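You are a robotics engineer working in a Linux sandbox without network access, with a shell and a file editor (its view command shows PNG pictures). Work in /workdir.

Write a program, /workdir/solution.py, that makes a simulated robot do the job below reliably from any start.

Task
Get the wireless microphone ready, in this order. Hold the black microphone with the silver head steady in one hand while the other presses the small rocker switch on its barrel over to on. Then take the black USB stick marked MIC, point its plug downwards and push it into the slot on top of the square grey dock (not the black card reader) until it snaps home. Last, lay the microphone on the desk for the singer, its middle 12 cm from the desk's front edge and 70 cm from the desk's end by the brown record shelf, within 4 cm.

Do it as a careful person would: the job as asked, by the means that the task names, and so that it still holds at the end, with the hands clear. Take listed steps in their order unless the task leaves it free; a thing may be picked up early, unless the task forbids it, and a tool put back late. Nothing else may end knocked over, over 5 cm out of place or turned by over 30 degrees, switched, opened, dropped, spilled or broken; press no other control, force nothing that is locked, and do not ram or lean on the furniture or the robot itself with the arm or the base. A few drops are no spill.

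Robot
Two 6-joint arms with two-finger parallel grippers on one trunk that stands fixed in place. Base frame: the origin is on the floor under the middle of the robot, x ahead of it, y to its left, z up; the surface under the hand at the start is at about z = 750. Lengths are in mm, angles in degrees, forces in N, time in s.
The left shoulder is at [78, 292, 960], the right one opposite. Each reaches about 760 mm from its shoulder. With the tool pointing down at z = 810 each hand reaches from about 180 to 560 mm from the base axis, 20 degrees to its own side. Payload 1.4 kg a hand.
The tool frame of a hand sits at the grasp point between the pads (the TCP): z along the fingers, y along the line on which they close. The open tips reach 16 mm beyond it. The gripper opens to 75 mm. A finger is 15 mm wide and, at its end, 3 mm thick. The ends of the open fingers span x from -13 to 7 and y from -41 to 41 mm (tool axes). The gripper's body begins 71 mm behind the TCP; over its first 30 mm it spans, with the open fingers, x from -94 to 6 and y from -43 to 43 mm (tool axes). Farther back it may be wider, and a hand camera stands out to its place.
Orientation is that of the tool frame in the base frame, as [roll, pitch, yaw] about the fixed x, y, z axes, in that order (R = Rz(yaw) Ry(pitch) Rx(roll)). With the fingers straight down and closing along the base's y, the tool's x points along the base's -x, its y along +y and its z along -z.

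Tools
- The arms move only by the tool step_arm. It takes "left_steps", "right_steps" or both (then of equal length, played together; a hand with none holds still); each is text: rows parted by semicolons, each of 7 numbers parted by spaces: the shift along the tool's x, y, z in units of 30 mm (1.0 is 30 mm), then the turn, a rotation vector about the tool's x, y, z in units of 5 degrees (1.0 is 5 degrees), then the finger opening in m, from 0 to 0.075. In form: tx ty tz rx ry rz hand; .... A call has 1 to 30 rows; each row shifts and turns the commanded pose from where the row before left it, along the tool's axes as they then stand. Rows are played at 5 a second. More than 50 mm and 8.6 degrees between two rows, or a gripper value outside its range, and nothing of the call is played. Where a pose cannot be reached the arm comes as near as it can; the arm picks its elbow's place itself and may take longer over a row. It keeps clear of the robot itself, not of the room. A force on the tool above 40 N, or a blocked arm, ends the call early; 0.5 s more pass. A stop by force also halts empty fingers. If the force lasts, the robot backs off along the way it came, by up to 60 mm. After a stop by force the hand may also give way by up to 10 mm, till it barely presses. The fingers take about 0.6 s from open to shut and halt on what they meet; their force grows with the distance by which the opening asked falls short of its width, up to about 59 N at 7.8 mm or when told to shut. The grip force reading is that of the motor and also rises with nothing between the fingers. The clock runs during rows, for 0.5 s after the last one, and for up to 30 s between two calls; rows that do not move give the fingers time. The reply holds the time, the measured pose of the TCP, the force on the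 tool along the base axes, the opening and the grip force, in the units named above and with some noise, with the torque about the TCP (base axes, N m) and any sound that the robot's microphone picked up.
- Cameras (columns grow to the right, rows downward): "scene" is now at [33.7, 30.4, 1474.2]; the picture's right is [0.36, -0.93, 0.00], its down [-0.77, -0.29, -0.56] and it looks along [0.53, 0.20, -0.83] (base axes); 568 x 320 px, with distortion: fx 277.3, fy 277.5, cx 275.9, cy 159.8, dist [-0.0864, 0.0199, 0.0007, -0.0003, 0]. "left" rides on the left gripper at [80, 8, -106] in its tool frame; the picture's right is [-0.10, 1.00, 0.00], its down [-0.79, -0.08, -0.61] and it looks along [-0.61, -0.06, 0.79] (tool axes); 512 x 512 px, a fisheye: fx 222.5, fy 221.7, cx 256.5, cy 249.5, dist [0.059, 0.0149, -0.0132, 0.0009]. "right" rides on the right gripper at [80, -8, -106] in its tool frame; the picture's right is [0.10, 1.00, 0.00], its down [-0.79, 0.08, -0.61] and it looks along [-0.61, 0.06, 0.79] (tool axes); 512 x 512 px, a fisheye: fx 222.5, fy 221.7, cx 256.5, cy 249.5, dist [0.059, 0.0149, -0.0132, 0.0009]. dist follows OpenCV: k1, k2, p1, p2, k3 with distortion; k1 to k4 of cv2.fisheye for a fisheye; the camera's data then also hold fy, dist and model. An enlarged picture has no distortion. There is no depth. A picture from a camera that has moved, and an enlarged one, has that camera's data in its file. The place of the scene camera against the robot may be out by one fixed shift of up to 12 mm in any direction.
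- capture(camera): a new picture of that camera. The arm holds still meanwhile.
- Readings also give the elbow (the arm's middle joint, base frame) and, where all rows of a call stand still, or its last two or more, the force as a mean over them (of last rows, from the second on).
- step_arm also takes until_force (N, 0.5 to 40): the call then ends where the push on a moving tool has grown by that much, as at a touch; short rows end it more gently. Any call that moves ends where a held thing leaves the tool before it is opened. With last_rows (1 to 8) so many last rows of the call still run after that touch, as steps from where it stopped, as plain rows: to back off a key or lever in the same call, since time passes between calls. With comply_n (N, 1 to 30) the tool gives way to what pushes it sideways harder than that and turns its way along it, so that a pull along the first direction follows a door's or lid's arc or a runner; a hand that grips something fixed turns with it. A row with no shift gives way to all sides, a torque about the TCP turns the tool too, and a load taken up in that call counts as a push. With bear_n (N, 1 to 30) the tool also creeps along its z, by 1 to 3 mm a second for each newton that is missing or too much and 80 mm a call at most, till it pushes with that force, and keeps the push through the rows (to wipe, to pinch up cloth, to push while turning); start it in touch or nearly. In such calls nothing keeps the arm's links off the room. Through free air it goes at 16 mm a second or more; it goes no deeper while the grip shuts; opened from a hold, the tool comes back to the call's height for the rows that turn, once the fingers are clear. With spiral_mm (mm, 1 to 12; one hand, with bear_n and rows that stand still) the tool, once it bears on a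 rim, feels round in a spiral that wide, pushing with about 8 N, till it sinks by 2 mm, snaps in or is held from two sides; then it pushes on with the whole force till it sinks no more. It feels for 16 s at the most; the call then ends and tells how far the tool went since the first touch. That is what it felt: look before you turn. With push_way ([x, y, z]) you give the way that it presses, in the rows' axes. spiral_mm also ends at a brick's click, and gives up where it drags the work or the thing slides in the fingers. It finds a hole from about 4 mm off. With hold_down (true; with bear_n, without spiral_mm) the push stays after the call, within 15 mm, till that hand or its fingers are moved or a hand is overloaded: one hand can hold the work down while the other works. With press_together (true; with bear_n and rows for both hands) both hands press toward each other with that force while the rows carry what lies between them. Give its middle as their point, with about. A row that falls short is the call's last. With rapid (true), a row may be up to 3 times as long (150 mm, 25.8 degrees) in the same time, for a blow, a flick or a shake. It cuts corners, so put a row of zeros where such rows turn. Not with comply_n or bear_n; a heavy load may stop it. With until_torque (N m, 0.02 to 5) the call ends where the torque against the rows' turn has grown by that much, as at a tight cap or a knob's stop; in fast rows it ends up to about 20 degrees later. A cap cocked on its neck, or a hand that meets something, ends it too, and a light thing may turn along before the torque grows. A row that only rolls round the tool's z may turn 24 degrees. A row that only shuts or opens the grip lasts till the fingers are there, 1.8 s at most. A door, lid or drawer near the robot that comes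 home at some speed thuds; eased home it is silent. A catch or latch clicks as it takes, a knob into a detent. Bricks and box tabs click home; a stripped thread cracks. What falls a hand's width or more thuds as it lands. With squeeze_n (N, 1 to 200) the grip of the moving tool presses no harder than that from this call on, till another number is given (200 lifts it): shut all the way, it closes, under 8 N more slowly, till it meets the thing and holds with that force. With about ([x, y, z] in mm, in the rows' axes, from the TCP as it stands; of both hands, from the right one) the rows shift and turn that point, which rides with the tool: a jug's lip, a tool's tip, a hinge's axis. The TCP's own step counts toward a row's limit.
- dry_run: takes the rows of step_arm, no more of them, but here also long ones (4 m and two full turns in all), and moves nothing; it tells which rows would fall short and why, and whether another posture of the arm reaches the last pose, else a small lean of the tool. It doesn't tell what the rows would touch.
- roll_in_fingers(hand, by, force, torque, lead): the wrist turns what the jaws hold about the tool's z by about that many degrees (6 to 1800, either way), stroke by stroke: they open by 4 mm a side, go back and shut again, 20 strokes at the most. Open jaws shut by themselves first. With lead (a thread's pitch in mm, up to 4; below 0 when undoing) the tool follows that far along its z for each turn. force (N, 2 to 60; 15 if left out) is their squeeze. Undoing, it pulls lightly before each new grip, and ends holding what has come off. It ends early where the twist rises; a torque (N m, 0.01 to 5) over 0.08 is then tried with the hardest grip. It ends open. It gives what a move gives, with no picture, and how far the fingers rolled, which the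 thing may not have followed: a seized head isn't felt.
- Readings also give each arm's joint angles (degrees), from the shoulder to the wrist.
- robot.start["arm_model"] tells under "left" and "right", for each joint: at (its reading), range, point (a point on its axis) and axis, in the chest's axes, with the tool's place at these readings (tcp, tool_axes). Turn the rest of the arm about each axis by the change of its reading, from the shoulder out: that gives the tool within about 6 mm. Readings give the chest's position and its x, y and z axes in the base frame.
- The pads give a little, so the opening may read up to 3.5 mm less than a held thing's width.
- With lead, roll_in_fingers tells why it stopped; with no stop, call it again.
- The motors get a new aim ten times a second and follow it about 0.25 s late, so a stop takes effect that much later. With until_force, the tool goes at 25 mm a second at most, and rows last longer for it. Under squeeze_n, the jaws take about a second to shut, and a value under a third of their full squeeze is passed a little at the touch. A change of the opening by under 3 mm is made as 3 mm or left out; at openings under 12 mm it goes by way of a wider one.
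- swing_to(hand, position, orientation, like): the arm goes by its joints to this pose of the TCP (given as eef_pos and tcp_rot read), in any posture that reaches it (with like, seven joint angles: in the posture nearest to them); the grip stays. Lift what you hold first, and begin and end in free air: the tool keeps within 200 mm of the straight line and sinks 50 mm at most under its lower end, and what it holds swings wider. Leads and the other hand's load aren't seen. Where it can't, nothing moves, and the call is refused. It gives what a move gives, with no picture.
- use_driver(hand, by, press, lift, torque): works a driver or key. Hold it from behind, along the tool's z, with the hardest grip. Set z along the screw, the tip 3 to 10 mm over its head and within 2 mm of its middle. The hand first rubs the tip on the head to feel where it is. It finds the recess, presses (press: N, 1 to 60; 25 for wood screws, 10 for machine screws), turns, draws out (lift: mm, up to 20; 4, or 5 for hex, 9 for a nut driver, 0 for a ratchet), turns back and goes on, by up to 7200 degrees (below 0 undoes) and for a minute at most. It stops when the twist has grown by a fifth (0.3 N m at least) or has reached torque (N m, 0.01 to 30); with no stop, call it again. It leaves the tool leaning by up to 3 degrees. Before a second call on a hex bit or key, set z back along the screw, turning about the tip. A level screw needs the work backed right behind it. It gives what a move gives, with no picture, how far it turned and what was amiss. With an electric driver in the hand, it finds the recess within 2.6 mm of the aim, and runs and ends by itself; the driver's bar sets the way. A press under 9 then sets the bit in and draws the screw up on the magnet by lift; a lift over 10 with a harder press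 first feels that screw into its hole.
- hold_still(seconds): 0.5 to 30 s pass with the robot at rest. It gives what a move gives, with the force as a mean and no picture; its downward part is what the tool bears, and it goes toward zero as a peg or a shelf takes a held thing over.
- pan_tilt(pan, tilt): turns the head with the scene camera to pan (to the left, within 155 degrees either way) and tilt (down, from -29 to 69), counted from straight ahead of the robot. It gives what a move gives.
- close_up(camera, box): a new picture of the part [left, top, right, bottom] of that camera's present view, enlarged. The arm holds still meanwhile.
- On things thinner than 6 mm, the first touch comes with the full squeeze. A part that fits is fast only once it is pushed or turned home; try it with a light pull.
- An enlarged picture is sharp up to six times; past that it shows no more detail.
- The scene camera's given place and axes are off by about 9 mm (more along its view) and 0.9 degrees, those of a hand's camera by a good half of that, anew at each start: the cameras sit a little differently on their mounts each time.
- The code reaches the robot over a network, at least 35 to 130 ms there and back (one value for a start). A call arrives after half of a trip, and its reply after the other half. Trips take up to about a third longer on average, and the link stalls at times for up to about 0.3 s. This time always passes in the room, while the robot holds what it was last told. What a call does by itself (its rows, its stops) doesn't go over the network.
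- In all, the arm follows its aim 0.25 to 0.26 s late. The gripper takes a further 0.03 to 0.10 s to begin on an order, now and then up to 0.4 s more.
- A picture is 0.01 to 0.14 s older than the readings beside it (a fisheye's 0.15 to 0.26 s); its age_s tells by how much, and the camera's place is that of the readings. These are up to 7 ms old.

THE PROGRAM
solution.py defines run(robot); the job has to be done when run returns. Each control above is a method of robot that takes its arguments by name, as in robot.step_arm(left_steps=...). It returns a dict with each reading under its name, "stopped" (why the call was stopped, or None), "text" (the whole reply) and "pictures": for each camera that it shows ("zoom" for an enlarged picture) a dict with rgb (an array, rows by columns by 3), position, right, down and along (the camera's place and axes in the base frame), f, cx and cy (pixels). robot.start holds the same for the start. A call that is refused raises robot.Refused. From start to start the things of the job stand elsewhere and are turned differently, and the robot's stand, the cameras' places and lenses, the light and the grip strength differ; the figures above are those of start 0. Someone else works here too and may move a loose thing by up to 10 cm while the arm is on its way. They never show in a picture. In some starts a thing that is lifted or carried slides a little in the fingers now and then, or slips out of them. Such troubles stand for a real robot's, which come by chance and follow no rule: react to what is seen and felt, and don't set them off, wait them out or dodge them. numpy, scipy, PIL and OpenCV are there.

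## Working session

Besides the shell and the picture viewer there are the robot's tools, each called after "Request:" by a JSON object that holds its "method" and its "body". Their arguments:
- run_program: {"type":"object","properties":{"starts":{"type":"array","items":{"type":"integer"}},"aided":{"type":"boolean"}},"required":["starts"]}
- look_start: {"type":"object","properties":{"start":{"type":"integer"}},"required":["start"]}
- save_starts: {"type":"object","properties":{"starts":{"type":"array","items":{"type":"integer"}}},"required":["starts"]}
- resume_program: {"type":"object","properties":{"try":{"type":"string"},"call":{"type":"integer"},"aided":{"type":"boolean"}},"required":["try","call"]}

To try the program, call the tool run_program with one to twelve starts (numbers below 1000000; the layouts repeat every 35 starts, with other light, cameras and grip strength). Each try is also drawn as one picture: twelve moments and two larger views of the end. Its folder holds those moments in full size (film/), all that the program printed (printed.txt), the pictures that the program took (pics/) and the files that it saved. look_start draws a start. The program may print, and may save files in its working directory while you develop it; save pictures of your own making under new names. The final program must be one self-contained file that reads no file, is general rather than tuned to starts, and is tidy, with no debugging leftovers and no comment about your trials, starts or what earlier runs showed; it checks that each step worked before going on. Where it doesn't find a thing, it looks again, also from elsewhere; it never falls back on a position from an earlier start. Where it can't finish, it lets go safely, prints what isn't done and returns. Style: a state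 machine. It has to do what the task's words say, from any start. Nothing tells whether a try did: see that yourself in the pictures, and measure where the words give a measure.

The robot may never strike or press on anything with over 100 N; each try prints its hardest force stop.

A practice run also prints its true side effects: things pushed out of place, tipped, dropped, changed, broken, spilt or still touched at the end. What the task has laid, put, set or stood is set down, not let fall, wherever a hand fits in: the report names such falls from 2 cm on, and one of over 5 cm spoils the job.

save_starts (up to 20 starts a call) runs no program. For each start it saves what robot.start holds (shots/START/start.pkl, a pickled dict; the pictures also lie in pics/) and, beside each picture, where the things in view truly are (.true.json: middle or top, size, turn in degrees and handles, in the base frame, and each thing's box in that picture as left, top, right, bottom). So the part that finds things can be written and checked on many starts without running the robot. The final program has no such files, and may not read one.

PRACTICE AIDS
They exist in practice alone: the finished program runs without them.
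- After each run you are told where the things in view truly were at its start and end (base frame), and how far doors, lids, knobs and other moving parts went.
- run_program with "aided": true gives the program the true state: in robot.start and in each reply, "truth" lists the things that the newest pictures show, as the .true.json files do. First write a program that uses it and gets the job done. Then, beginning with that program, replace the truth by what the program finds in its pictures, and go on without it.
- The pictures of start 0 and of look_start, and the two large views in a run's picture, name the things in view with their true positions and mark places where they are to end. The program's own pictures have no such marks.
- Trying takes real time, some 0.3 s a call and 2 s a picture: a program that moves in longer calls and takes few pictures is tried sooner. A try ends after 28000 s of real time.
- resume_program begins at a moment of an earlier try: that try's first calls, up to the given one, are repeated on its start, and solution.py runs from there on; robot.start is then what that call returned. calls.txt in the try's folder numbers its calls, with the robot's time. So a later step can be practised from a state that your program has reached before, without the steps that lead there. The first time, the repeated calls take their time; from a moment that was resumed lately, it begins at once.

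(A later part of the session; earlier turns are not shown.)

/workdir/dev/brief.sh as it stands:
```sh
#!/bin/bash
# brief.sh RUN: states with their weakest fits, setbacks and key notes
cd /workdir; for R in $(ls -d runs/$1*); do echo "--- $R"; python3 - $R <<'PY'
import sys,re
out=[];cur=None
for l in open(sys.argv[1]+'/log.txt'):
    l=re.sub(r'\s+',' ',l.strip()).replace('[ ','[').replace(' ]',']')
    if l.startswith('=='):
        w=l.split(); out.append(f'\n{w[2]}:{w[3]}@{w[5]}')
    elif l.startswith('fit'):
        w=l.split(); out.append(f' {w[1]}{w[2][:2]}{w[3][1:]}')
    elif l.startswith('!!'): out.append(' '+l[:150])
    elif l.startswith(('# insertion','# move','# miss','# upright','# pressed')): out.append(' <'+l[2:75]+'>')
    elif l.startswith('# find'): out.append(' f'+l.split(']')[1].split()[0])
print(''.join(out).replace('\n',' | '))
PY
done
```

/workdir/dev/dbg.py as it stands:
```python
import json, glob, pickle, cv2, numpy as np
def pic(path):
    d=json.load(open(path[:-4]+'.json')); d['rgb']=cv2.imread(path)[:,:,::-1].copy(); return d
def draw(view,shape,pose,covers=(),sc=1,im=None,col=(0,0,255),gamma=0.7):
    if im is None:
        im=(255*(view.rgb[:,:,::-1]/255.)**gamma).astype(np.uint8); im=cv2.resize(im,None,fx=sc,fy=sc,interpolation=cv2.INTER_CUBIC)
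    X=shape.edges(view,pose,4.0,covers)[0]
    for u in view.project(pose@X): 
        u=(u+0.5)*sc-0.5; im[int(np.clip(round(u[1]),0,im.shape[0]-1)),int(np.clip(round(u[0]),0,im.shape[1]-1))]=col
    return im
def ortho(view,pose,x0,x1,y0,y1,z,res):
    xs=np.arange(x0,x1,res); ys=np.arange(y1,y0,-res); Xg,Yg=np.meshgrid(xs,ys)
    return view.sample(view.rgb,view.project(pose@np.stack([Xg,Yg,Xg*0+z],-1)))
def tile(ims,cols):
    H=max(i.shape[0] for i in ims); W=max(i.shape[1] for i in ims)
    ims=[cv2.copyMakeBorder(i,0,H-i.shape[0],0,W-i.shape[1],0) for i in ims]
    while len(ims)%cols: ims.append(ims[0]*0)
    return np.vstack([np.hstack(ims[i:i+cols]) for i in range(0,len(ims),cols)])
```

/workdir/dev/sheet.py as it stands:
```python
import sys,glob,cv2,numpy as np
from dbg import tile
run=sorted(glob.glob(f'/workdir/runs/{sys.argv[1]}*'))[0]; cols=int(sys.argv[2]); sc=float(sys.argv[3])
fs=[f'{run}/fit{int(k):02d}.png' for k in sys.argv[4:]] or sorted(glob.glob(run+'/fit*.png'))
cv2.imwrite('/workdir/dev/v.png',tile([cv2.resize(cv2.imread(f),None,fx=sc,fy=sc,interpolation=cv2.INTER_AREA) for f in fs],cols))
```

Request:
{"method": "run_program", "body": {"starts": [21,22,25,28,29,30,31], "aided": true}}

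```text
start 21: the program ran to its end; ended at 561 s after 341 calls; force stops 0; side effects: none; picture: runs/066_start21/film.png
truly, at the start (base frame, mm): wireless microphone middle [487.0, 137.0, 772.0], turned -135.0 degrees; microphone switch middle [481.0, 159.0, 787.0], turned to -10.0 degrees (shut -10.0, open 10.0); usb dock middle [531.0, -66.0, 764.0], turned -152.0 degrees; pitch wheel middle [347.0, -368.0, 790.0], turned to -0.0 degrees (shut -40.0, open 40.0); octave down button middle [390.0, -409.0, 807.0], slid to -0.0 (shut 0.0, open 2.0); modulation wheel middle [326.0, -389.0, 790.0], turned to -0.0 degrees (shut 0.0, open 80.0); octave up button middle [369.0, -431.0, 807.0], slid to -0.0 (shut 0.0, open 2.0); volume slider middle [303.0, -412.0, 813.0], slid to 22.0 (shut 0.0, open 44.0); midi keyboard power switch middle [347.0, -454.0, 808.0], turned to 10.0 degrees (shut -10.0, open 10.0); usb stick middle [526.0, -316.0, 754.0], turned -73.0 degrees; usb stick middle [510.0, -204.0, 754.0], turned -65.0 degrees; usb stick middle [546.0, -270.0, 754.0], turned -35.0 degrees; first octave c key middle [287.0, -442.0, 799.0], turned to -0.0 degrees (shut 0.0, open 3.0); usb stick middle [550.0, -224.0, 754.0], turned -57.0 degrees; first octave c sharp key middle [302.0, -473.0, 804.0], turned to -0.0 degrees (shut 0.0, open 3.0); first octave d key middle [270.0, -462.0, 799.0], turned to -0.0 degrees (shut 0.0, open 3.0)
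truly, at the end (base frame, mm): wireless microphone middle [324.0, -55.0, 772.0], turned -135.0 degrees; microphone switch middle [319.0, -32.0, 787.0], turned to 10.0 degrees (shut -10.0, open 10.0); usb dock middle [529.0, -69.0, 764.0], turned -150.0 degrees; first octave f sharp key middle [253.0, -524.0, 804.0], turned to -0.0 degrees (shut 0.0, open 3.0); first octave g sharp key middle [234.0, -544.0, 804.0], turned to -0.0 degrees (shut 0.0, open 3.0); first octave f key middle [236.0, -493.0, 799.0], turned to -0.0 degrees (shut 0.0, open 3.0); first octave g key middle [220.0, -512.0, 799.0], turned to -0.0 degrees (shut 0.0, open 3.0); first octave d sharp key middle [282.0, -494.0, 804.0], turned to -0.0 degrees (shut 0.0, open 3.0); first octave e key middle [251.0, -480.0, 799.0], turned to -0.0 degrees (shut 0.0, open 3.0); first octave a key middle [202.0, -531.0, 799.0], turned to -0.0 degrees (shut 0.0, open 3.0); first octave a sharp key middle [215.0, -564.0, 804.0], turned to -0.0 degrees (shut 0.0, open 3.0); first octave d key middle [270.0, -462.0, 799.0], turned to -0.0 degrees (shut 0.0, open 3.0); first octave c sharp key middle [302.0, -473.0, 804.0], turned to -0.0 degrees (shut 0.0, open 3.0); first octave b key middle [183.0, -548.0, 799.0], turned to -0.0 degrees (shut 0.0, open 3.0); first octave c key middle [287.0, -442.0, 799.0], turned to -0.0 degrees (shut 0.0, open 3.0); second octave c key middle [171.0, -563.0, 799.0], turned to -0.0 degrees (shut 0.0, open 3.0)
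truly, parts that move: microphone switch turns from -10 (shut) to 10 (open) degrees: -10 at the start, -10 to 10 on the way, 10 at the end; pitch wheel turns from -40 (shut) to 40 (open) degrees: -0 at the start, -0 to -0 on the way, -0 at the end; octave down button slides from 0 (shut) to 2 (open) mm: -0 at the start, -0 to -0 on the way, -0 at the end; modulation wheel turns from 0 (shut) to 80 (open) degrees: -0 at the start, -0 to -0 on the way, -0 at the end; octave up button slides from 0 (shut) to 2 (open) mm: -0 at the start, -0 to -0 on the way, -0 at the end; volume slider slides from 0 (shut) to 44 (open) mm: 22 at the start, 22 to 22 on the way, 22 at the end; midi keyboard power switch turns from -10 (shut) to 10 (open) degrees: 10 at the start, 10 to 10 on the way, 10 at the end; first octave c key turns from 0 (shut) to 3 (open) degrees: -0 at the start, -0 to -0 on the way, -0 at the end
hand_over: the right hand has missed the MIC stick
done: switch the microphone on
done: plug the MIC stick into the dock
done: lay the microphone at the singer's place

start 22: the program ran to its end; ended at 609 s after 320 calls; force stops 3, the hardest at 40 N; side effects: none; picture: runs/066_start22/film.png
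truly, at the start (base frame, mm): wireless microphone middle [487.0, 137.0, 772.0], turned -135.0 degrees; microphone switch middle [481.0, 159.0, 787.0], turned to -10.0 degrees (shut -10.0, open 10.0); usb dock middle [530.0, -35.0, 766.0], turned 159.0 degrees; pitch wheel middle [347.0, -368.0, 790.0], turned to -0.0 degrees (shut -40.0, open 40.0); octave down button middle [390.0, -409.0, 807.0], slid to -0.0 (shut 0.0, open 2.0); modulation wheel middle [326.0, -389.0, 790.0], turned to -0.0 degrees (shut 0.0, open 80.0); octave up button middle [369.0, -431.0, 807.0], slid to -0.0 (shut 0.0, open 2.0); volume slider middle [303.0, -412.0, 813.0], slid to 22.0 (shut 0.0, open 44.0); midi keyboard power switch middle [347.0, -454.0, 808.0], turned to 10.0 degrees (shut -10.0, open 10.0); usb stick middle [526.0, -316.0, 754.0], turned -73.0 degrees; usb stick middle [510.0, -204.0, 754.0], turned -65.0 degrees; first octave c key middle [287.0, -442.0, 799.0], turned to -0.0 degrees (shut 0.0, open 3.0); usb stick middle [546.0, -270.0, 754.0], turned -35.0 degrees; first octave c sharp key middle [302.0, -473.0, 804.0], turned to -0.0 degrees (shut 0.0, open 3.0); usb stick middle [550.0, -224.0, 754.0], turned -57.0 degrees; first octave d key middle [270.0, -462.0, 799.0], turned to -0.0 degrees (shut 0.0, open 3.0)
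truly, at the end (base frame, mm): wireless microphone middle [336.0, -49.0, 772.0], turned 12.0 degrees; microphone switch middle [318.0, -30.0, 782.0], turned to 10.0 degrees (shut -10.0, open 10.0); usb dock middle [532.0, -44.0, 766.0], turned 159.0 degrees; first octave f sharp key middle [253.0, -524.0, 804.0], turned to -0.0 degrees (shut 0.0, open 3.0); first octave g sharp key middle [234.0, -544.0, 804.0], turned to -0.0 degrees (shut 0.0, open 3.0); first octave g key middle [220.0, -512.0, 799.0], turned to -0.0 degrees (shut 0.0, open 3.0); first octave f key middle [236.0, -493.0, 799.0], turned to -0.0 degrees (shut 0.0, open 3.0); first octave d sharp key middle [282.0, -494.0, 804.0], turned to -0.0 degrees (shut 0.0, open 3.0); first octave e key middle [251.0, -480.0, 799.0], turned to -0.0 degrees (shut 0.0, open 3.0); first octave a key middle [202.0, -531.0, 799.0], turned to -0.0 degrees (shut 0.0, open 3.0); first octave a sharp key middle [215.0, -564.0, 804.0], turned to -0.0 degrees (shut 0.0, open 3.0); first octave d key middle [270.0, -462.0, 799.0], turned to -0.0 degrees (shut 0.0, open 3.0); first octave b key middle [183.0, -548.0, 799.0], turned to -0.0 degrees (shut 0.0, open 3.0); first octave c sharp key middle [302.0, -473.0, 804.0], turned to -0.0 degrees (shut 0.0, open 3.0); second octave c key middle [171.0, -563.0, 799.0], turned to -0.0 degrees (shut 0.0, open 3.0); first octave c key middle [287.0, -442.0, 799.0], turned to -0.0 degrees (shut 0.0, open 3.0)
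truly, parts that move: microphone switch turns from -10 (shut) to 10 (open) degrees: -10 at the start, -10 to 10 on the way, 10 at the end; pitch wheel turns from -40 (shut) to 40 (open) degrees: -0 at the start, -0 to -0 on the way, -0 at the end; octave down button slides from 0 (shut) to 2 (open) mm: -0 at the start, -0 to -0 on the way, -0 at the end; modulation wheel turns from 0 (shut) to 80 (open) degrees: -0 at the start, -0 to -0 on the way, -0 at the end; octave up button slides from 0 (shut) to 2 (open) mm: -0 at the start, -0 to -0 on the way, -0 at the end; volume slider slides from 0 (shut) to 44 (open) mm: 22 at the start, 22 to 22 on the way, 22 at the end; midi keyboard power switch turns from -10 (shut) to 10 (open) degrees: 10 at the start, 10 to 10 on the way, 10 at the end; first octave c key turns from 0 (shut) to 3 (open) degrees: -0 at the start, -0 to -0 on the way, -0 at the end
offer_mic: a move fell short: stopped in row 11 (left hand): the held thing left the tool; the commanded pose is now the measured one
take_mic: a move fell short: stopped in row 2 (left hand): the force on the tool passed its limit at 40 N (the readings are from after the stop); the commanded pose is now the measured one
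take_mic: a move fell short: stopped in row 4 (left hand): the force on the tool passed its limit at 40 N (the readings are from after the stop); the commanded pose is now the measured one
take_mic: a move fell short: stopped in row 2 (left hand): the force on the tool passed its limit at 40 N (the readings are from after the stop); the commanded pose is now the measured one
done: switch the microphone on
done: plug the MIC stick into the dock
done: lay the microphone at the singer's place

start 25: the program ran to its end; ended at 467 s after 270 calls; force stops 0; side effects: none; picture: runs/066_start25/film.png
truly, at the start (base frame, mm): wireless microphone middle [522.0, 101.0, 772.0], turned -135.0 degrees; microphone switch middle [516.0, 124.0, 787.0], turned to -10.0 degrees (shut -10.0, open 10.0); usb dock middle [559.0, -120.0, 764.0], turned -33.0 degrees; pitch wheel middle [382.0, -403.0, 790.0], turned to -0.0 degrees (shut -40.0, open 40.0); modulation wheel middle [361.0, -425.0, 790.0], turned to -0.0 degrees (shut 0.0, open 80.0); octave down button middle [425.0, -445.0, 807.0], slid to -0.0 (shut 0.0, open 2.0); volume slider middle [338.0, -447.0, 813.0], slid to 22.0 (shut 0.0, open 44.0); octave up button middle [405.0, -466.0, 807.0], slid to -0.0 (shut 0.0, open 2.0); midi keyboard power switch middle [382.0, -489.0, 808.0], turned to 10.0 degrees (shut -10.0, open 10.0); usb stick middle [545.0, -240.0, 754.0], turned -65.0 degrees; first octave c key middle [322.0, -477.0, 799.0], turned to -0.0 degrees (shut 0.0, open 3.0); usb stick middle [561.0, -351.0, 754.0], turned -73.0 degrees; usb stick middle [582.0, -306.0, 754.0], turned -35.0 degrees; usb stick middle [585.0, -259.0, 754.0], turned -57.0 degrees; first octave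 c sharp key middle [338.0, -508.0, 804.0], turned to -0.0 degrees (shut 0.0, open 3.0); first octave d key middle [305.0, -497.0, 799.0], turned to -0.0 degrees (shut 0.0, open 3.0)
truly, at the end (base frame, mm): wireless microphone middle [360.0, -96.0, 772.0], turned -129.0 degrees; microphone switch middle [352.0, -75.0, 787.0], turned to 10.0 degrees (shut -10.0, open 10.0); usb dock middle [551.0, -117.0, 764.0], turned -32.0 degrees; first octave f key middle [272.0, -528.0, 799.0], turned to -0.0 degrees (shut 0.0, open 3.0); first octave e key middle [286.0, -515.0, 799.0], turned to -0.0 degrees (shut 0.0, open 3.0); first octave g key middle [255.0, -547.0, 799.0], turned to -0.0 degrees (shut 0.0, open 3.0); first octave d key middle [305.0, -497.0, 799.0], turned to -0.0 degrees (shut 0.0, open 3.0); first octave f sharp key middle [289.0, -559.0, 804.0], turned to -0.0 degrees (shut 0.0, open 3.0); first octave a key middle [237.0, -566.0, 799.0], turned to -0.0 degrees (shut 0.0, open 3.0); volume slider middle [338.0, -447.0, 813.0], slid to 22.0 (shut 0.0, open 44.0); first octave d sharp key middle [318.0, -529.0, 804.0], turned to -0.0 degrees (shut 0.0, open 3.0); first octave g sharp key middle [270.0, -579.0, 804.0], turned to -0.0 degrees (shut 0.0, open 3.0); first octave c key middle [322.0, -477.0, 799.0], turned to -0.0 degrees (shut 0.0, open 3.0); first octave c sharp key middle [338.0, -508.0, 804.0], turned to -0.0 degrees (shut 0.0, open 3.0); first octave b key middle [219.0, -584.0, 799.0], turned to -0.0 degrees (shut 0.0, open 3.0); first octave a sharp key middle [251.0, -599.0, 804.0], turned to -0.0 degrees (shut 0.0, open 3.0)
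truly, parts that move: microphone switch turns from -10 (shut) to 10 (open) degrees: -10 at the start, -10 to 10 on the way, 10 at the end; pitch wheel turns from -40 (shut) to 40 (open) degrees: -0 at the start, -0 to -0 on the way, -0 at the end; modulation wheel turns from 0 (shut) to 80 (open) degrees: -0 at the start, -0 to -0 on the way, -0 at the end; octave down button slides from 0 (shut) to 2 (open) mm: -0 at the start, -0 to -0 on the way, -0 at the end; volume slider slides from 0 (shut) to 44 (open) mm: 22 at the start, 22 to 22 on the way, 22 at the end; octave up button slides from 0 (shut) to 2 (open) mm: -0 at the start, -0 to -0 on the way, -0 at the end; midi keyboard power switch turns from -10 (shut) to 10 (open) degrees: 10 at the start, 10 to 10 on the way, 10 at the end; first octave c key turns from 0 (shut) to 3 (open) degrees: -0 at the start, -0 to -0 on the way, -0 at the end
done: switch the microphone on
done: plug the MIC stick into the dock
done: lay the microphone at the singer's place

start 28: the program ran to its end; ended at 455 s after 253 calls; force stops 0; side effects: none; picture: runs/066_start28/film.png
truly, at the start (base frame, mm): wireless microphone middle [557.0, 137.0, 772.0], turned -135.0 degrees; microphone switch middle [552.0, 159.0, 787.0], turned to -10.0 degrees (shut -10.0, open 10.0); usb dock middle [598.0, -44.0, 764.0], turned -52.0 degrees; desk front top [173.0, -315.0, 750.0], turned -135.0 degrees; pitch wheel middle [417.0, -368.0, 790.0], turned to -0.0 degrees (shut -40.0, open 40.0); modulation wheel middle [396.0, -389.0, 790.0], turned to -0.0 degrees (shut 0.0, open 80.0); volume slider middle [374.0, -412.0, 813.0], slid to 22.0 (shut 0.0, open 44.0); octave down button middle [461.0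, -409.0, 807.0], slid to -0.0 (shut 0.0, open 2.0); octave up button middle [440.0, -431.0, 807.0], slid to -0.0 (shut 0.0, open 2.0); first octave c key middle [358.0, -442.0, 799.0], turned to -0.0 degrees (shut 0.0, open 3.0); midi keyboard power switch middle [418.0, -454.0, 808.0], turned to 10.0 degrees (shut -10.0, open 10.0); first octave d key middle [341.0, -462.0, 799.0], turned to -0.0 degrees (shut 0.0, open 3.0); first octave c sharp key middle [373.0, -473.0, 804.0], turned to -0.0 degrees (shut 0.0, open 3.0); first octave e key middle [322.0, -480.0, 799.0], turned to -0.0 degrees (shut 0.0, open 3.0); first octave d sharp key middle [353.0, -494.0, 804.0], turned to -0.0 degrees (shut 0.0, open 3.0); first octave f key middle [307.0, -493.0, 799.0], turned to -0.0 degrees (shut 0.0, open 3.0)
truly, at the end (base frame, mm): wireless microphone middle [413.0, -36.0, 772.0], turned -136.0 degrees; microphone switch middle [407.0, -13.0, 787.0], turned to 10.0 degrees (shut -10.0, open 10.0); usb dock middle [597.0, -47.0, 764.0], turned -51.0 degrees; desk front top [173.0, -315.0, 750.0], turned -135.0 degrees; first octave b key middle [254.0, -548.0, 799.0], turned to -0.0 degrees (shut 0.0, open 3.0); first octave a key middle [273.0, -531.0, 799.0], turned to -0.0 degrees (shut 0.0, open 3.0); second octave c key middle [242.0, -563.0, 799.0], turned to -0.0 degrees (shut 0.0, open 3.0); first octave a sharp key middle [286.0, -564.0, 804.0], turned to -0.0 degrees (shut 0.0, open 3.0); first octave g key middle [291.0, -512.0, 799.0], turned to -0.0 degrees (shut 0.0, open 3.0); first octave g sharp key middle [305.0, -544.0, 804.0], turned to -0.0 degrees (shut 0.0, open 3.0); second octave d key middle [224.0, -583.0, 799.0], turned to -0.0 degrees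 (shut 0.0, open 3.0); second octave c sharp key middle [257.0, -594.0, 804.0], turned to -0.0 degrees (shut 0.0, open 3.0); first octave f key middle [307.0, -493.0, 799.0], turned to -0.0 degrees (shut 0.0, open 3.0); first octave f sharp key middle [324.0, -524.0, 804.0], turned to -0.0 degrees (shut 0.0, open 3.0); second octave e key middle [205.0, -601.0, 799.0], turned to -0.0 degrees (shut 0.0, open 3.0); second octave d sharp key middle [237.0, -615.0, 804.0], turned to -0.0 degrees (shut 0.0, open 3.0)
truly, parts that move: microphone switch turns from -10 (shut) to 10 (open) degrees: -10 at the start, -10 to 10 on the way, 10 at the end; pitch wheel turns from -40 (shut) to 40 (open) degrees: -0 at the start, -0 to -0 on the way, -0 at the end; modulation wheel turns from 0 (shut) to 80 (open) degrees: -0 at the start, -0 to -0 on the way, -0 at the end; volume slider slides from 0 (shut) to 44 (open) mm: 22 at the start, 22 to 22 on the way, 22 at the end; octave down button slides from 0 (shut) to 2 (open) mm: -0 at the start, -0 to -0 on the way, -0 at the end; octave up button slides from 0 (shut) to 2 (open) mm: -0 at the start, -0 to -0 on the way, -0 at the end; first octave c key turns from 0 (shut) to 3 (open) degrees: -0 at the start, -0 to -0 on the way, -0 at the end; midi keyboard power switch turns from -10 (shut) to 10 (open) degrees: 10 at the start, 10 to 10 on the way, 10 at the end
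done: switch the microphone on
done: plug the MIC stick into the dock
done: lay the microphone at the singer's place

start 29: the program ran to its end; ended at 415 s after 222 calls; force stops 0; side effects: none; picture: runs/066_start29/film.png
truly, at the start (base frame, mm): wireless microphone middle [557.0, 137.0, 772.0], turned -135.0 degrees; microphone switch middle [552.0, 159.0, 787.0], turned to -10.0 degrees (shut -10.0, open 10.0); usb dock middle [608.0, -56.0, 766.0], turned -43.0 degrees; desk front top [173.0, -315.0, 750.0], turned -135.0 degrees; pitch wheel middle [417.0, -368.0, 790.0], turned to -0.0 degrees (shut -40.0, open 40.0); modulation wheel middle [396.0, -389.0, 790.0], turned to -0.0 degrees (shut 0.0, open 80.0); volume slider middle [374.0, -412.0, 813.0], slid to 22.0 (shut 0.0, open 44.0); octave down button middle [461.0, -409.0, 807.0], slid to -0.0 (shut 0.0, open 2.0); octave up button middle [440.0, -431.0, 807.0], slid to -0.0 (shut 0.0, open 2.0); first octave c key middle [358.0, -442.0, 799.0], turned to -0.0 degrees (shut 0.0, open 3.0); midi keyboard power switch middle [418.0, -454.0, 808.0], turned to 10.0 degrees (shut -10.0, open 10.0); first octave d key middle [341.0, -462.0, 799.0], turned to -0.0 degrees (shut 0.0, open 3.0); first octave c sharp key middle [373.0, -473.0, 804.0], turned to -0.0 degrees (shut 0.0, open 3.0); first octave e key middle [322.0, -480.0, 799.0], turned to -0.0 degrees (shut 0.0, open 3.0); first octave d sharp key middle [353.0, -494.0, 804.0], turned to -0.0 degrees (shut 0.0, open 3.0); first octave f key middle [307.0, -493.0, 799.0], turned to -0.0 degrees (shut 0.0, open 3.0)
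truly, at the end (base frame, mm): wireless microphone middle [401.0, -47.0, 772.0], turned -135.0 degrees; microphone switch middle [395.0, -25.0, 787.0], turned to 10.0 degrees (shut -10.0, open 10.0); usb dock middle [608.0, -55.0, 766.0], turned -43.0 degrees; desk front top [173.0, -315.0, 750.0], turned -135.0 degrees; first octave a key middle [273.0, -531.0, 799.0], turned to -0.0 degrees (shut 0.0, open 3.0); first octave b key middle [254.0, -548.0, 799.0], turned to -0.0 degrees (shut 0.0, open 3.0); first octave g key middle [291.0, -512.0, 799.0], turned to -0.0 degrees (shut 0.0, open 3.0); second octave c key middle [242.0, -563.0, 799.0], turned to -0.0 degrees (shut 0.0, open 3.0); first octave a sharp key middle [286.0, -564.0, 804.0], turned to -0.0 degrees (shut 0.0, open 3.0); first octave g sharp key middle [305.0, -544.0, 804.0], turned to -0.0 degrees (shut 0.0, open 3.0); first octave f key middle [307.0, -493.0, 799.0], turned to -0.0 degrees (shut 0.0, open 3.0); second octave d key middle [224.0, -583.0, 799.0], turned to -0.0 degrees (shut 0.0, open 3.0); first octave f sharp key middle [324.0, -524.0, 804.0], turned to -0.0 degrees (shut 0.0, open 3.0); second octave c sharp key middle [257.0, -594.0, 804.0], turned to -0.0 degrees (shut 0.0, open 3.0); first octave e key middle [322.0, -480.0, 799.0], turned to -0.0 degrees (shut 0.0, open 3.0); second octave e key middle [205.0, -601.0, 799.0], turned to -0.0 degrees (shut 0.0, open 3.0)
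truly, parts that move: microphone switch turns from -10 (shut) to 10 (open) degrees: -10 at the start, -10 to 10 on the way, 10 at the end; pitch wheel turns from -40 (shut) to 40 (open) degrees: -0 at the start, -0 to -0 on the way, -0 at the end; modulation wheel turns from 0 (shut) to 80 (open) degrees: -0 at the start, -0 to -0 on the way, -0 at the end; volume slider slides from 0 (shut) to 44 (open) mm: 22 at the start, 22 to 22 on the way, 22 at the end; octave down button slides from 0 (shut) to 2 (open) mm: -0 at the start, -0 to -0 on the way, -0 at the end; octave up button slides from 0 (shut) to 2 (open) mm: -0 at the start, -0 to -0 on the way, -0 at the end; first octave c key turns from 0 (shut) to 3 (open) degrees: -0 at the start, -0 to -0 on the way, -0 at the end; midi keyboard power switch turns from -10 (shut) to 10 (open) degrees: 10 at the start, 10 to 10 on the way, 10 at the end
done: switch the microphone on
done: plug the MIC stick into the dock
done: lay the microphone at the singer's place

start 30: the program ran to its end; ended at 412 s after 214 calls; force stops 0; side effects: none; picture: runs/066_start30/film.png
truly, at the start (base frame, mm): wireless microphone middle [557.0, 66.0, 772.0], turned -135.0 degrees; usb dock middle [574.0, -134.0, 765.0], turned -52.0 degrees; desk front top [173.0, -385.0, 750.0], turned -135.0 degrees; microphone receiver middle [445.0, -49.0, 754.0], turned -135.0 degrees; pitch wheel middle [417.0, -438.0, 790.0], turned to -0.0 degrees (shut -40.0, open 40.0); volume slider middle [374.0, -482.0, 813.0], slid to 22.0 (shut 0.0, open 44.0); modulation wheel middle [396.0, -460.0, 790.0], turned to -0.0 degrees (shut 0.0, open 80.0)
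truly, at the end (base frame, mm): wireless microphone middle [418.0, -93.0, 772.0], turned -135.0 degrees; microphone switch middle [412.0, -71.0, 787.0], turned to 10.0 degrees (shut -10.0, open 10.0); usb dock middle [570.0, -131.0, 764.0], turned -53.0 degrees; desk front top [173.0, -385.0, 750.0], turned -135.0 degrees; first octave f key middle [307.0, -563.0, 799.0], turned to -0.0 degrees (shut 0.0, open 3.0); first octave g key middle [291.0, -583.0, 799.0], turned to -0.0 degrees (shut 0.0, open 3.0); first octave e key middle [322.0, -550.0, 799.0], turned to -0.0 degrees (shut 0.0, open 3.0); first octave a key middle [273.0, -601.0, 799.0], turned to -0.0 degrees (shut 0.0, open 3.0); first octave b key middle [254.0, -619.0, 799.0], turned to -0.0 degrees (shut 0.0, open 3.0); first octave d key middle [341.0, -532.0, 799.0], turned to -0.0 degrees (shut 0.0, open 3.0); first octave f sharp key middle [324.0, -595.0, 804.0], turned to -0.0 degrees (shut 0.0, open 3.0); first octave g sharp key middle [305.0, -615.0, 804.0], turned to -0.0 degrees (shut 0.0, open 3.0); volume slider middle [374.0, -482.0, 813.0], slid to 22.0 (shut 0.0, open 44.0); second octave c key middle [242.0, -634.0, 799.0], turned to -0.0 degrees (shut 0.0, open 3.0); first octave d sharp key middle [353.0, -564.0, 804.0], turned to -0.0 degrees (shut 0.0, open 3.0); first octave c key middle [358.0, -513.0, 799.0], turned to -0.0 degrees (shut 0.0, open 3.0)
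truly, parts that move: pitch wheel turns from -40 (shut) to 40 (open) degrees: -0 at the start, -0 to -0 on the way, -0 at the end; volume slider slides from 0 (shut) to 44 (open) mm: 22 at the start, 22 to 22 on the way, 22 at the end; modulation wheel turns from 0 (shut) to 80 (open) degrees: -0 at the start, -0 to -0 on the way, -0 at the end; first octave f key turns from 0 (shut) to 3 (open) degrees: -0 at the start, -0 to -0 on the way, -0 at the end; first octave g key turns from 0 (shut) to 3 (open) degrees: -0 at the start, -0 to -0 on the way, -0 at the end; first octave e key turns from 0 (shut) to 3 (open) degrees: -0 at the start, -0 to -0 on the way, -0 at the end; first octave a key turns from 0 (shut) to 3 (open) degrees: -0 at the start, -0 to -0 on the way, -0 at the end; first octave b key turns from 0 (shut) to 3 (open) degrees: -0 at the start, -0 to -0 on the way, -0 at the end
done: switch the microphone on
done: plug the MIC stick into the dock
done: lay the microphone at the singer's place

start 31: the program ran to its end; ended at 518 s after 304 calls; force stops 0; side effects: none; picture: runs/066_start31/film.png
truly, at the start (base frame, mm): wireless microphone middle [522.0, 172.0, 772.0], turned -135.0 degrees; microphone switch middle [516.0, 195.0, 787.0], turned to -10.0 degrees (shut -10.0, open 10.0); usb dock middle [519.0, -89.0, 764.0], turned -46.0 degrees; pitch wheel middle [382.0, -332.0, 790.0], turned to -0.0 degrees (shut -40.0, open 40.0); octave down button middle [425.0, -374.0, 807.0], slid to -0.0 (shut 0.0, open 2.0); modulation wheel middle [361.0, -354.0, 790.0], turned to -0.0 degrees (shut 0.0, open 80.0); volume slider middle [338.0, -376.0, 813.0], slid to 22.0 (shut 0.0, open 44.0); octave up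 button middle [405.0, -396.0, 807.0], slid to -0.0 (shut 0.0, open 2.0); midi keyboard power switch middle [382.0, -419.0, 808.0], turned to 10.0 degrees (shut -10.0, open 10.0); first octave c key middle [322.0, -407.0, 799.0], turned to -0.0 degrees (shut 0.0, open 3.0); first octave c sharp key middle [338.0, -438.0, 804.0], turned to -0.0 degrees (shut 0.0, open 3.0); first octave d key middle [305.0, -426.0, 799.0], turned to -0.0 degrees (shut 0.0, open 3.0); first octave d sharp key middle [318.0, -458.0, 804.0], turned to -0.0 degrees (shut 0.0, open 3.0); first octave e key middle [286.0, -444.0, 799.0], turned to -0.0 degrees (shut 0.0, open 3.0); usb stick middle [561.0, -280.0, 754.0], turned -73.0 degrees; mini keyboard first c key middle [511.0, -445.0, 767.0], slid to -0.0 (shut 0.0, open 3.0)
truly, at the end (base frame, mm): wireless microphone middle [371.0, -16.0, 772.0], turned -136.0 degrees; microphone switch middle [366.0, 7.0, 787.0], turned to 10.0 degrees (shut -10.0, open 10.0); usb dock middle [516.0, -83.0, 764.0], turned -47.0 degrees; first octave a sharp key middle [251.0, -528.0, 804.0], turned to -0.0 degrees (shut 0.0, open 3.0); first octave g sharp key middle [270.0, -508.0, 804.0], turned to -0.0 degrees (shut 0.0, open 3.0); first octave a key middle [237.0, -495.0, 799.0], turned to -0.0 degrees (shut 0.0, open 3.0); first octave b key middle [219.0, -513.0, 799.0], turned to -0.0 degrees (shut 0.0, open 3.0); first octave g key middle [255.0, -477.0, 799.0], turned to -0.0 degrees (shut 0.0, open 3.0); first octave f sharp key middle [289.0, -489.0, 804.0], turned to -0.0 degrees (shut 0.0, open 3.0); second octave c key middle [206.0, -528.0, 799.0], turned to -0.0 degrees (shut 0.0, open 3.0); second octave c sharp key middle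 [222.0, -559.0, 804.0], turned to -0.0 degrees (shut 0.0, open 3.0); first octave f key middle [272.0, -457.0, 799.0], turned to -0.0 degrees (shut 0.0, open 3.0); second octave d key middle [189.0, -548.0, 799.0], turned to -0.0 degrees (shut 0.0, open 3.0); second octave d sharp key middle [202.0, -579.0, 804.0], turned to -0.0 degrees (shut 0.0, open 3.0); first octave e key middle [286.0, -444.0, 799.0], turned to -0.0 degrees (shut 0.0, open 3.0); first octave d sharp key middle [318.0, -458.0, 804.0], turned to -0.0 degrees (shut 0.0, open 3.0)
truly, parts that move: microphone switch turns from -10 (shut) to 10 (open) degrees: -10 at the start, -10 to 10 on the way, 10 at the end; pitch wheel turns from -40 (shut) to 40 (open) degrees: -0 at the start, -0 to -0 on the way, -0 at the end; octave down button slides from 0 (shut) to 2 (open) mm: -0 at the start, -0 to -0 on the way, -0 at the end; modulation wheel turns from 0 (shut) to 80 (open) degrees: -0 at the start, -0 to -0 on the way, -0 at the end; volume slider slides from 0 (shut) to 44 (open) mm: 22 at the start, 22 to 22 on the way, 22 at the end; octave up button slides from 0 (shut) to 2 (open) mm: -0 at the start, -0 to -0 on the way, -0 at the end; midi keyboard power switch turns from -10 (shut) to 10 (open) degrees: 10 at the start, 10 to 10 on the way, 10 at the end; first octave c key turns from 0 (shut) to 3 (open) degrees: -0 at the start, -0 to -0 on the way, -0 at the end
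done: switch the microphone on
done: plug the MIC stick into the dock
done: lay the microphone at the singer's place
```

```bash
cd /workdir && dev/brief.sh 066_start21; dev/brief.sh 066_start22; dev/brief.sh 066_start30; grep -E "# (goal|miss|find)" runs/066_start30/log.txt | cut -c1-170
```

```text
--- runs/066_start21
 | 0:clear_hands@0 | 1:survey@3 f0.92 f0.93 f0.9 | 2:gauge_cameras@9 0ot.00 1ot.00 | 3:take_mic@17 2mi.98 3mi.96 | 4:offer_mic@29 4mi.95 5mi.93 6of.70 7on.54 | 5:press_switch@37 8mi.91 9of.61 10on.40 11mi.88 12of.57 13on.26 <pressed (2.5, 2.4) true [380.0, 45.0, 814.0] tilt 78 roll 3 yaw -71 sw [3> 14mi.93 15of.64 16on.52 | 6:press_switch@58 17mi.93 18of.61 19on.41 20mi.88 21of.59 22on.36 <pressed (2.5, 2.4) true [380.0, 45.0, 813.0] tilt 79 roll 3 yaw -71 sw [3> 23mi.95 24of.65 25on.52 | 7:press_switch@79 26mi.93 27of.60 28on.46 29mi.89 30of.62 31on.30 <pressed (2.0, 1.9) true [380.0, 45.0, 812.0] tilt 79 roll 3 yaw -71 sw [3> 32mi.94 33of.67 34on.50 | 8:press_switch@99 35mi.93 36of.60 37on.48 38mi.89 39of.59 40on.40 <pressed (2.0, 1.9) true [379.0, 45.0, 811.0] tilt 80 roll 3 yaw -71 sw [3> 41mi.94 42of.50 43on.82 | 9:return_mic@122 | 10:survey@135 f0.93 f0.93 f0.91 | 11:take_stick@141 <insertion 20.0 -90 30 room 29.14076912788207> 44st.96 45st.97 | 12:hand_over@152 46st.96 47st.97 48ot.92 49st.69 50ot.39 51ot.51 52st.73 53ot.53 54ot.39 55st.64 56st.73 !! hand_over: the right hand has missed the MIC stick | 13:recover@178 | 14:survey@190 f0.91 f0.93 f0.92 | 15:take_stick@196 <insertion 20.0 -90 30 room 33.7551884293124> 57st.95 58st.96 | 16:hand_over@207 59st.97 60st.97 61ot.26 62st.96 63ot.54 64ot.65 65st.98 66ot.58 67ot.47 68st.97 | 17:aim_stick@236 69st.98 70do.98 71do.68 72st.85 | 18:enter_slot@248 73st.83 74do.72 75do.72 76do.73 77do.75 78do.73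 79do.75 | 19:straighten@268 80do.83 <upright [1.4 -0.4 -0.9]> | 20:withdraw_plug@274 81do.78 | 21:enter_slot@278 82st.82 83do.69 84do.67 85do.70 86do.70 87do.76 | 22:straighten@295 88do.83 <upright [-0.9 -0. -10.6]> | 23:push_home@301 89do.84 | 24:leave_stick@308 | 25:survey@312 f0.91 | 26:check_place@316 <miss [-160.2 -188.5 -0.]> | 27:take_mic@316 90mi.96 91mi.98 | 28:lay_mic@329 | 29:survey@337 f0.96 | 30:check_place@341 <miss [2.2 -1.2 -0.]>
--- runs/066_start22
 | 0:clear_hands@0 | 1:survey@3 f0.89 f0.98 f0.91 | 2:gauge_cameras@9 0ot.00 1ot.00 | 3:take_mic@17 2mi.97 3mi.82 | 4:offer_mic@29 !! offer_mic: a move fell short: stopped in row 11 (left hand): the held thing left the tool; the commanded pose is now the measured one | 5:recover@30 | 6:survey@33 f0.93 f0.96 f0.9 | 7:gauge_cameras@39 | 8:take_mic@39 4mi.97 5mi.86 !! take_mic: a move fell short: stopped in row 2 (left hand): the force on the tool passed its limit at 40 N (the readings are from after the stop); t | 9:recover@51 | 10:survey@54 f0.93 f0.96 f0.9 | 11:gauge_cameras@60 | 12:take_mic@60 6mi.97 7mi.86 !! take_mic: a move fell short: stopped in row 4 (left hand): the force on the tool passed its limit at 40 N (the readings are from after the stop); t | 13:recover@71 | 14:survey@74 f0.95 f0.98 f0.9 | 15:gauge_cameras@80 | 16:take_mic@80 8mi.95 9mi.90 !! take_mic: a move fell short: stopped in row 2 (left hand): the force on the tool passed its limit at 40 N (the readings are from after the stop); t | 17:recover@92 | 18:survey@95 f0.96 f0.98 f0.9 | 19:gauge_cameras@101 | 20:take_mic@101 10mi.96 11mi.86 | 21:offer_mic@116 12mi.95 13mi.95 14of.92 15on.51 | 22:press_switch@124 16mi.91 17of.76 18on.92 19mi.74 20of.83 21on.00 <pressed (1.6, 1.3) true [424.0, 37.0, 796.0] tilt 85 roll 44 yaw -75 sw [> 22mi.97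 23of.87 24on.94 | 23:return_mic@147 | 24:survey@159 f0.95 f0.96 f0.9 | 25:take_stick@165 <insertion 17.5 -90 40 room 1.5351305856228379> <move stick 17.44655399686791 left (array([-20.3, 6.5, 0.]), array([0. , 0> 25st.90 26st.93 | 26:survey@189 f0.95 f0.96 f0.9 | 27:take_stick@195 <insertion 17.5 -90 40 room 18.582144157184594> 27st.96 28st.94 | 28:hand_over@208 29st.96 30st.97 31ot.00 32st.92 33ot.90 34st.97 35ot.91 36st.96 | 29:aim_stick@238 37st.98 38do.95 39do.66 40st.98 | 30:enter_slot@252 41st.96 42do.61 43do.61 44do.58 45do.57 46do.61 47do.61 48do.62 49do.63 50do.63 51do.66 52do.66 53do.56 54do.60 55do.69 | 31:straighten@278 56do.51 57do.50 <upright [1.4 -0.2 -10.2]> | 32:push_home@284 | 33:leave_stick@286 | 34:survey@290 f0.95 | 35:check_place@294 <miss [-108.7 -120.2 -0.]> | 36:take_mic@294 58mi.92 59mi.87 | 37:lay_mic@308 | 38:survey@316 f0.92 | 39:check_place@320 <miss [-10.1 -6.1 -0.]>
--- runs/066_start30
 | 0:clear_hands@0 | 1:survey@2 f0.92 f0.85 f0.93 | 2:gauge_cameras@8 0ot.00 1ot.00 | 3:take_mic@16 2mi.97 3mi.93 | 4:offer_mic@28 4mi.94 5mi.92 6of.94 7on.59 | 5:press_switch@36 8mi.90 9of.91 10on.57 11mi.95 12of.58 13on.44 <pressed (0.7, 0.2) true [456.0, -22.0, 806.0] tilt 80 roll 8 yaw -89 sw [> 14mi.93 15of.64 16on.90 | 6:return_mic@54 | 7:survey@65 f0.92 f0.93 f0.93 | 8:take_stick@71 <insertion 17.5 180 40 room -190.0> <move stick 10.274451486641984 right (array([-50.7, 12.1, 0.]), array([0. > 17st.91 18st.93 | 9:survey@91 f0.92 f0.85 f0.94 | 10:take_stick@97 <insertion 20.0 180 30 room 14.425046757460137> 19st.94 20st.90 | 11:hand_over@108 21st.89 22st.93 23ot.00 24st.93 25ot.00 26st.92 27ot.00 28st.91 | 12:aim_stick@136 29st.99 30do.93 31do.80 32st.90 | 13:enter_slot@148 33st.86 34do.68 35do.72 36do.70 37do.72 38do.74 39do.72 | 14:straighten@168 40do.74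 <upright [-0. 0.6 -9.4]> | 15:push_home@174 41do.74 | 16:leave_stick@180 | 17:survey@184 f0.92 | 18:check_place@188 <miss [-141.3 -162.6 -0.]> | 19:take_mic@188 42mi.97 43mi.88 | 20:lay_mic@201 | 21:survey@210 f0.95 | 22:check_place@214 <miss [1.4 5.2 -0.]>
# find microphone [571.  80. 750.] 0.92 (array([568.3,  65.9, 771.5]), -68, 0)
# find dock [ 601. -145.  750.] 0.85 (array([ 585. , -143.1,  780.4]), -52, 3)
# find MIC stick [454. -52. 750.] 0.93 (array([451.1, -55. , 754.5]), -45, 0)
# goal [424.3 -95.5 750. ]
# find microphone [568.3  65.9 771.5] 0.92 (array([565.6,  67.3, 771.5]), -67, 0)
# find dock [ 585.  -143.1  780.4] 0.93 (array([ 585.9, -143.3,  778.9]), -53, 0)
# find MIC stick [451.1 -55.  754.5] 0.93 (array([451.1, -54.9, 754.5]), -45, 0)
# goal [424.3 -95.5 750. ]
# find microphone [565.6  67.3 771.5] 0.92 (array([565.5,  67.2, 771.5]), -67, 0)
# find dock [ 585.9 -143.3  778.9] 0.85 (array([ 585. , -142.9,  780.5]), -52, 3)
# find MIC stick [400.4 -42.8 754.5] 0.94 (array([397.3, -49.8, 754.5]), 61, 0)
# goal [424.3 -95.5 750. ]
# find microphone [565.5  67.2 771.5] 0.92 (array([565.6,  67.1, 771.5]), -67, 0)
# goal [424.3 -95.5 750. ]
# miss [-141.3 -162.6   -0. ]
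# find microphone [424.3 -95.5 771.5] 0.95 (array([ 422.8, -100.7,  771.5]), -68, 0)
# goal [424.3 -95.5 750. ]
# miss [ 1.4  5.2 -0. ]
```

```bash
cd /workdir && sed -n '/snap 4 offer/,/snap 13 /p' runs/066_start22/log.txt | cut -c1-200 | grep -v "close_up\|capture" | head -70
```

```text
== snap 4 offer_mic call 29 t 62.6
   T microphone [436, 75, 772] yaw -138.0 tilt 86
30 68.0 l n14  [395.4, 90.3, 824.8] [155.7, 60.2, 92.1] F[-0.3, 1.1, 1.5] o0.0/45.1 ['stopped in row 11 (left hand): the held thing left the tool; the commanded pose is now the measured one']
!! offer_mic: a move fell short: stopped in row 11 (left hand): the held thing left the tool; the commanded pose is now the measured one
== snap 5 recover call 30 t 68.0
31 69.7 l n5  [395.6, 90.6, 824.9] [155.7, 60.2, 92.1] F[1.0, -0.4, -0.3] o0.0/45.3 
32 71.4 l n6  [384.2, 113.5, 875.6] [155.2, 60.1, 91.6] F[2.1, -1.3, -2.6] o0.0/45.3 
# travel left 0 36 [82, 160]
33 77.0 l n25  [253.7, 471.1, 1026.2] [-179.7, -0.3, 179.9] F[-3.9, -3.4, -4.1] o0.0/45.1 
== snap 6 survey call 33 t 77.0
34 78.1 r n1 {'pan': 3, 'tilt': 54} [230.1, -499.3, 1031.4] [-179.6, 0.0, -179.6] F[-0.9, 0.3, -0.3] o66.0/0.0 
# find microphone [480.  135.2 771.5] 0.93 (array([430.5,  75. , 771.5]), -66, 0)
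# find dock [524.3 -34.8 778.3] 0.96 (array([523.8, -34.5, 778.6]), 160, 0)
# find MIC stick [369.7  20.6 754.5] 0.9 (array([369.7,  20.6, 754.5]), -45, 0)
# goal [322.  -55.4 750. ]
== snap 7 gauge_cameras call 39 t 79.2
== snap 8 take_mic call 39 t 79.2
# mic grips [(np.float64(23.28082097307572), 45), (np.float64(38.17240355056276), 30), (np.float64(38.88660151809381), 15), (np.float64(32.61152474063315), 0)]
# travel left 0 30 [161, 70]
40 93.5 l n19  [410.8, 129.0, 879.3] [179.9, 48.4, 113.7] F[0.1, 0.9, 2.0] o59.6/0.0 
   fit 4 mic 0.97 [ 9.6 -6.8 13.3] [-2.6 -1.1  0.2]
43 99.1 l n5  [416.2, 125.2, 843.3] [179.9, 51.0, 113.6] F[-0.4, -0.4, 1.5] o59.6/0.0 
   fit 5 mic 0.86 [-1.3  1.   0.3] [0.1 0.1 0.2]
46 103.5 l n7  [413.0, 126.0, 796.1] [-179.4, 50.9, 114.4] F[0.5, -0.2, 0.4] o59.6/0.1 
47 106.1 l n10  [411.7, 124.9, 776.2] [-178.9, 51.8, 114.9] F[-3.9, 2.3, 10.0] o59.3/0.0 
48 107.2 l n3  [411.7, 124.5, 777.5] [-178.7, 51.9, 114.9] F[-0.3, 1.2, 2.0] o59.6/0.0 
# touch 2.1
49 108.6 l n4  [464.8, 112.1, 875.6] [-177.6, 51.3, 115.8] F[1.9, 0.7, -2.7] o59.6/0.0 
50 110.0 l n4  [424.9, 123.0, 799.7] [-179.3, 52.2, 114.6] F[0.9, -0.4, 2.1] o59.6/0.1 
51 110.9 l n3  [415.0, 123.5, 777.6] [-179.9, 53.2, 113.9] F[-0.9, 1.0, 0.0] o59.6/0.1 ['stops so far: 1, the hardest at 40 N', 'stopped in row 2 (left hand): the force on the tool passed its limit at
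!! take_mic: a move fell short: stopped in row 2 (left hand): the force on the tool passed its limit at 40 N (the readings are from after the stop); the commanded pose is now the measured one
== snap 9 recover call 51 t 110.9
52 112.7 l n5  [410.4, 122.6, 778.2] [-177.4, 53.3, 115.1] F[-3.3, 2.0, 2.8] o74.3/0.2 ['stops so far: 1, the hardest at 40 N']
53 114.5 l n6  [401.1, 145.8, 829.3] [-177.1, 52.0, 115.4] F[-0.8, -1.3, -2.8] o74.5/0.1 ['stops so far: 1, the hardest at 40 N']
# travel left 0 8 [23, 160]
54 119.2 l n21  [252.8, 469.5, 1032.3] [178.8, 0.4, 179.9] F[0.6, 0.3, -1.8] o74.5/0.2 ['stops so far: 1, the hardest at 40 N']
== snap 10 survey call 54 t 119.2
55 120.4 r n1 {'pan': 3, 'tilt': 54} [230.2, -499.4, 1031.4] [-179.6, 0.0, -179.6] F[0.7, 0.3, -0.6] o66.0/0.0 ['stops so far: 1, the hardest at 40 N']
# find microphone [430.5  75.  771.5] 0.93 (array([430.6,  74.9, 771.5]), -66, 0)
# find dock [523.8 -34.5 778.6] 0.96 (array([523.8, -34.5, 778.6]), 160, 0)
# find MIC stick [369.7  20.6 754.5] 0.9 (array([369.7,  20.6, 754.5]), -45, 0)
# goal [322.  -55.4 750. ]
== snap 11 gauge_cameras call 60 t 121.5
== snap 12 take_mic call 60 t 121.5
# mic grips [(np.float64(23.42251544983594), 45), (np.float64(38.21015651378195), 30), (np.float64(38.91929305869246), 15), (np.float64(32.51695277827543), 0)]
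# travel left 0 30 [161, 70]
61 135.6 l n19  [409.3, 128.7, 876.5] [-179.7, 47.7, 114.1] F[-0.4, 0.8, 2.4] o59.6/0.1 ['stops so far: 1, the hardest at 40 N']
   fit 6 mic 0.97 [ 9.4 -6.3 13.8] [-2.4 -1.   0.4]
64 140.5 l n5  [415.2, 125.8, 843.0] [-179.9, 50.2, 114.0] F[0.0, -0.2, 2.4] o59.6/0.0 ['stops so far: 1, the hardest at 40 N']
   fit 7 mic 0.86 [-1.2  1.8  0. ] [0.  0.  0.2]
67 145.0 l n7  [414.0, 127.0, 795.4] [-179.3, 50.1, 114.9] F[0.5, -1.1, 1.8] o59.6/0.1 ['stops so far: 1, the hardest at 40 N']
68 147.6 l n10  [412.8, 125.8, 776.1] [-179.0, 51.0, 114.8] F[-3.7, 3.0, 9.0] o59.3/0.1 ['stops so far: 1, the hardest at 40 N']
69 148.7 l n3  [412.8, 125.5, 777.5] [-178.9, 51.0, 114.8] F[-2.7, 0.8, 2.3] o59.3/0.1 ['stops so far: 1, the hardest at 40 N']
# touch 1.7
70 149.9 l n3  [444.0, 118.1, 837.7] [-177.4, 50.0, 115.9] F[0.8, -0.2, -2.0] o59.6/0.0 ['stops so far: 1, the hardest at 40 N']
   T microphone [426, 73, 772] yaw 12.0 tilt 86
71 151.2 l n4  [418.3, 122.4, 777.6] [-178.9, 51.6, 114.3] F[-1.3, 1.7, 3.3] o59.6/0.2 ['stops so far: 2, the hardest at 40 N', 'stopped in row 4 (left hand): the force on the tool passed its limit at
!! take_mic: a move fell short: stopped in row 4 (left hand): the force on the tool passed its limit at 40 N (the readings are from after the stop); the commanded pose is now the measured one
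== snap 13 recover call 71 t 151.2
```

```bash
cd /workdir && grep -E "^# (pressed|tip)|fit (5|6|8|9|11|12|14|15|39|43) " runs/066_start21/log.txt | cut -c1-250; python3 dev/sheet.py 066_start21 4 0.6 6 9 11 12 15 38 39 43
```

```text
   fit 5 mic 0.93 [ 1.   0.6 -1.3] [-0.1 -0.1 -0.3]
   fit 6 off 0.70 [-0.8 -1.9 -0.8] [-5.3 16.3 -3.7]
   fit 8 mic 0.91 [ 1.9  4.  -0.2] [-0.3 -0.1 -0.2]
   fit 9 off 0.61 [-1.  -2.1 -1.1] [-0.6  1.6 -0.3]
   fit 11 mic 0.88 [ 0.3  0.7 -0. ] [ 0.1 -0.  -0.2]
   fit 12 off 0.57 [ 0.  -2.2 -0.3] [ 0.9 -3.   0.7]
# tip [-0.4 -0.2  6. ]
# pressed (2.5, 2.4) true [380.0, 45.0, 814.0] tilt 78 roll 3 yaw -71 sw [371.0, 69.0, 826.0] -10.0 | believed [364.2  58.8 810.2] pitch 12 roll -5 yaw -72 sw [358.2  83.2 824.1]
   fit 14 mic 0.93 [-1.8 -0.3 -0.1] [-0.  -0.  -0.1]
   fit 15 off 0.64 [-1.  -2.  -0.8] [-0.2  0.5 -0.1]
# tip [-2.  -2.   7.5]
# pressed (2.5, 2.4) true [380.0, 45.0, 813.0] tilt 79 roll 3 yaw -71 sw [371.0, 69.0, 825.0] -10.0 | believed [364.4  59.3 809.7] pitch 12 roll -5 yaw -72 sw [358.3  83.6 823.7]
# tip [1.8 0.3 7.8]
# pressed (2.0, 1.9) true [380.0, 45.0, 812.0] tilt 79 roll 3 yaw -71 sw [371.0, 68.0, 825.0] -10.0 | believed [364.7  59.4 809.5] pitch 11 roll -5 yaw -72 sw [358.6  83.5 823.8]
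   fit 39 off 0.59 [-0.1 -2.  -0.5] [ 1.2 -3.8  0.8]
# tip [-1.5  2.8  3.7]
# pressed (2.0, 1.9) true [379.0, 45.0, 811.0] tilt 80 roll 3 yaw -71 sw [370.0, 68.0, 825.0] 10.0 | believed [364.   59.  808.2] pitch 11 roll -6 yaw -72 sw [358.2  83.1 822.7]
   fit 43 on 0.82 [ 0.3 -1.3 -0.1] [ 2.  -6.1  1.2]
```

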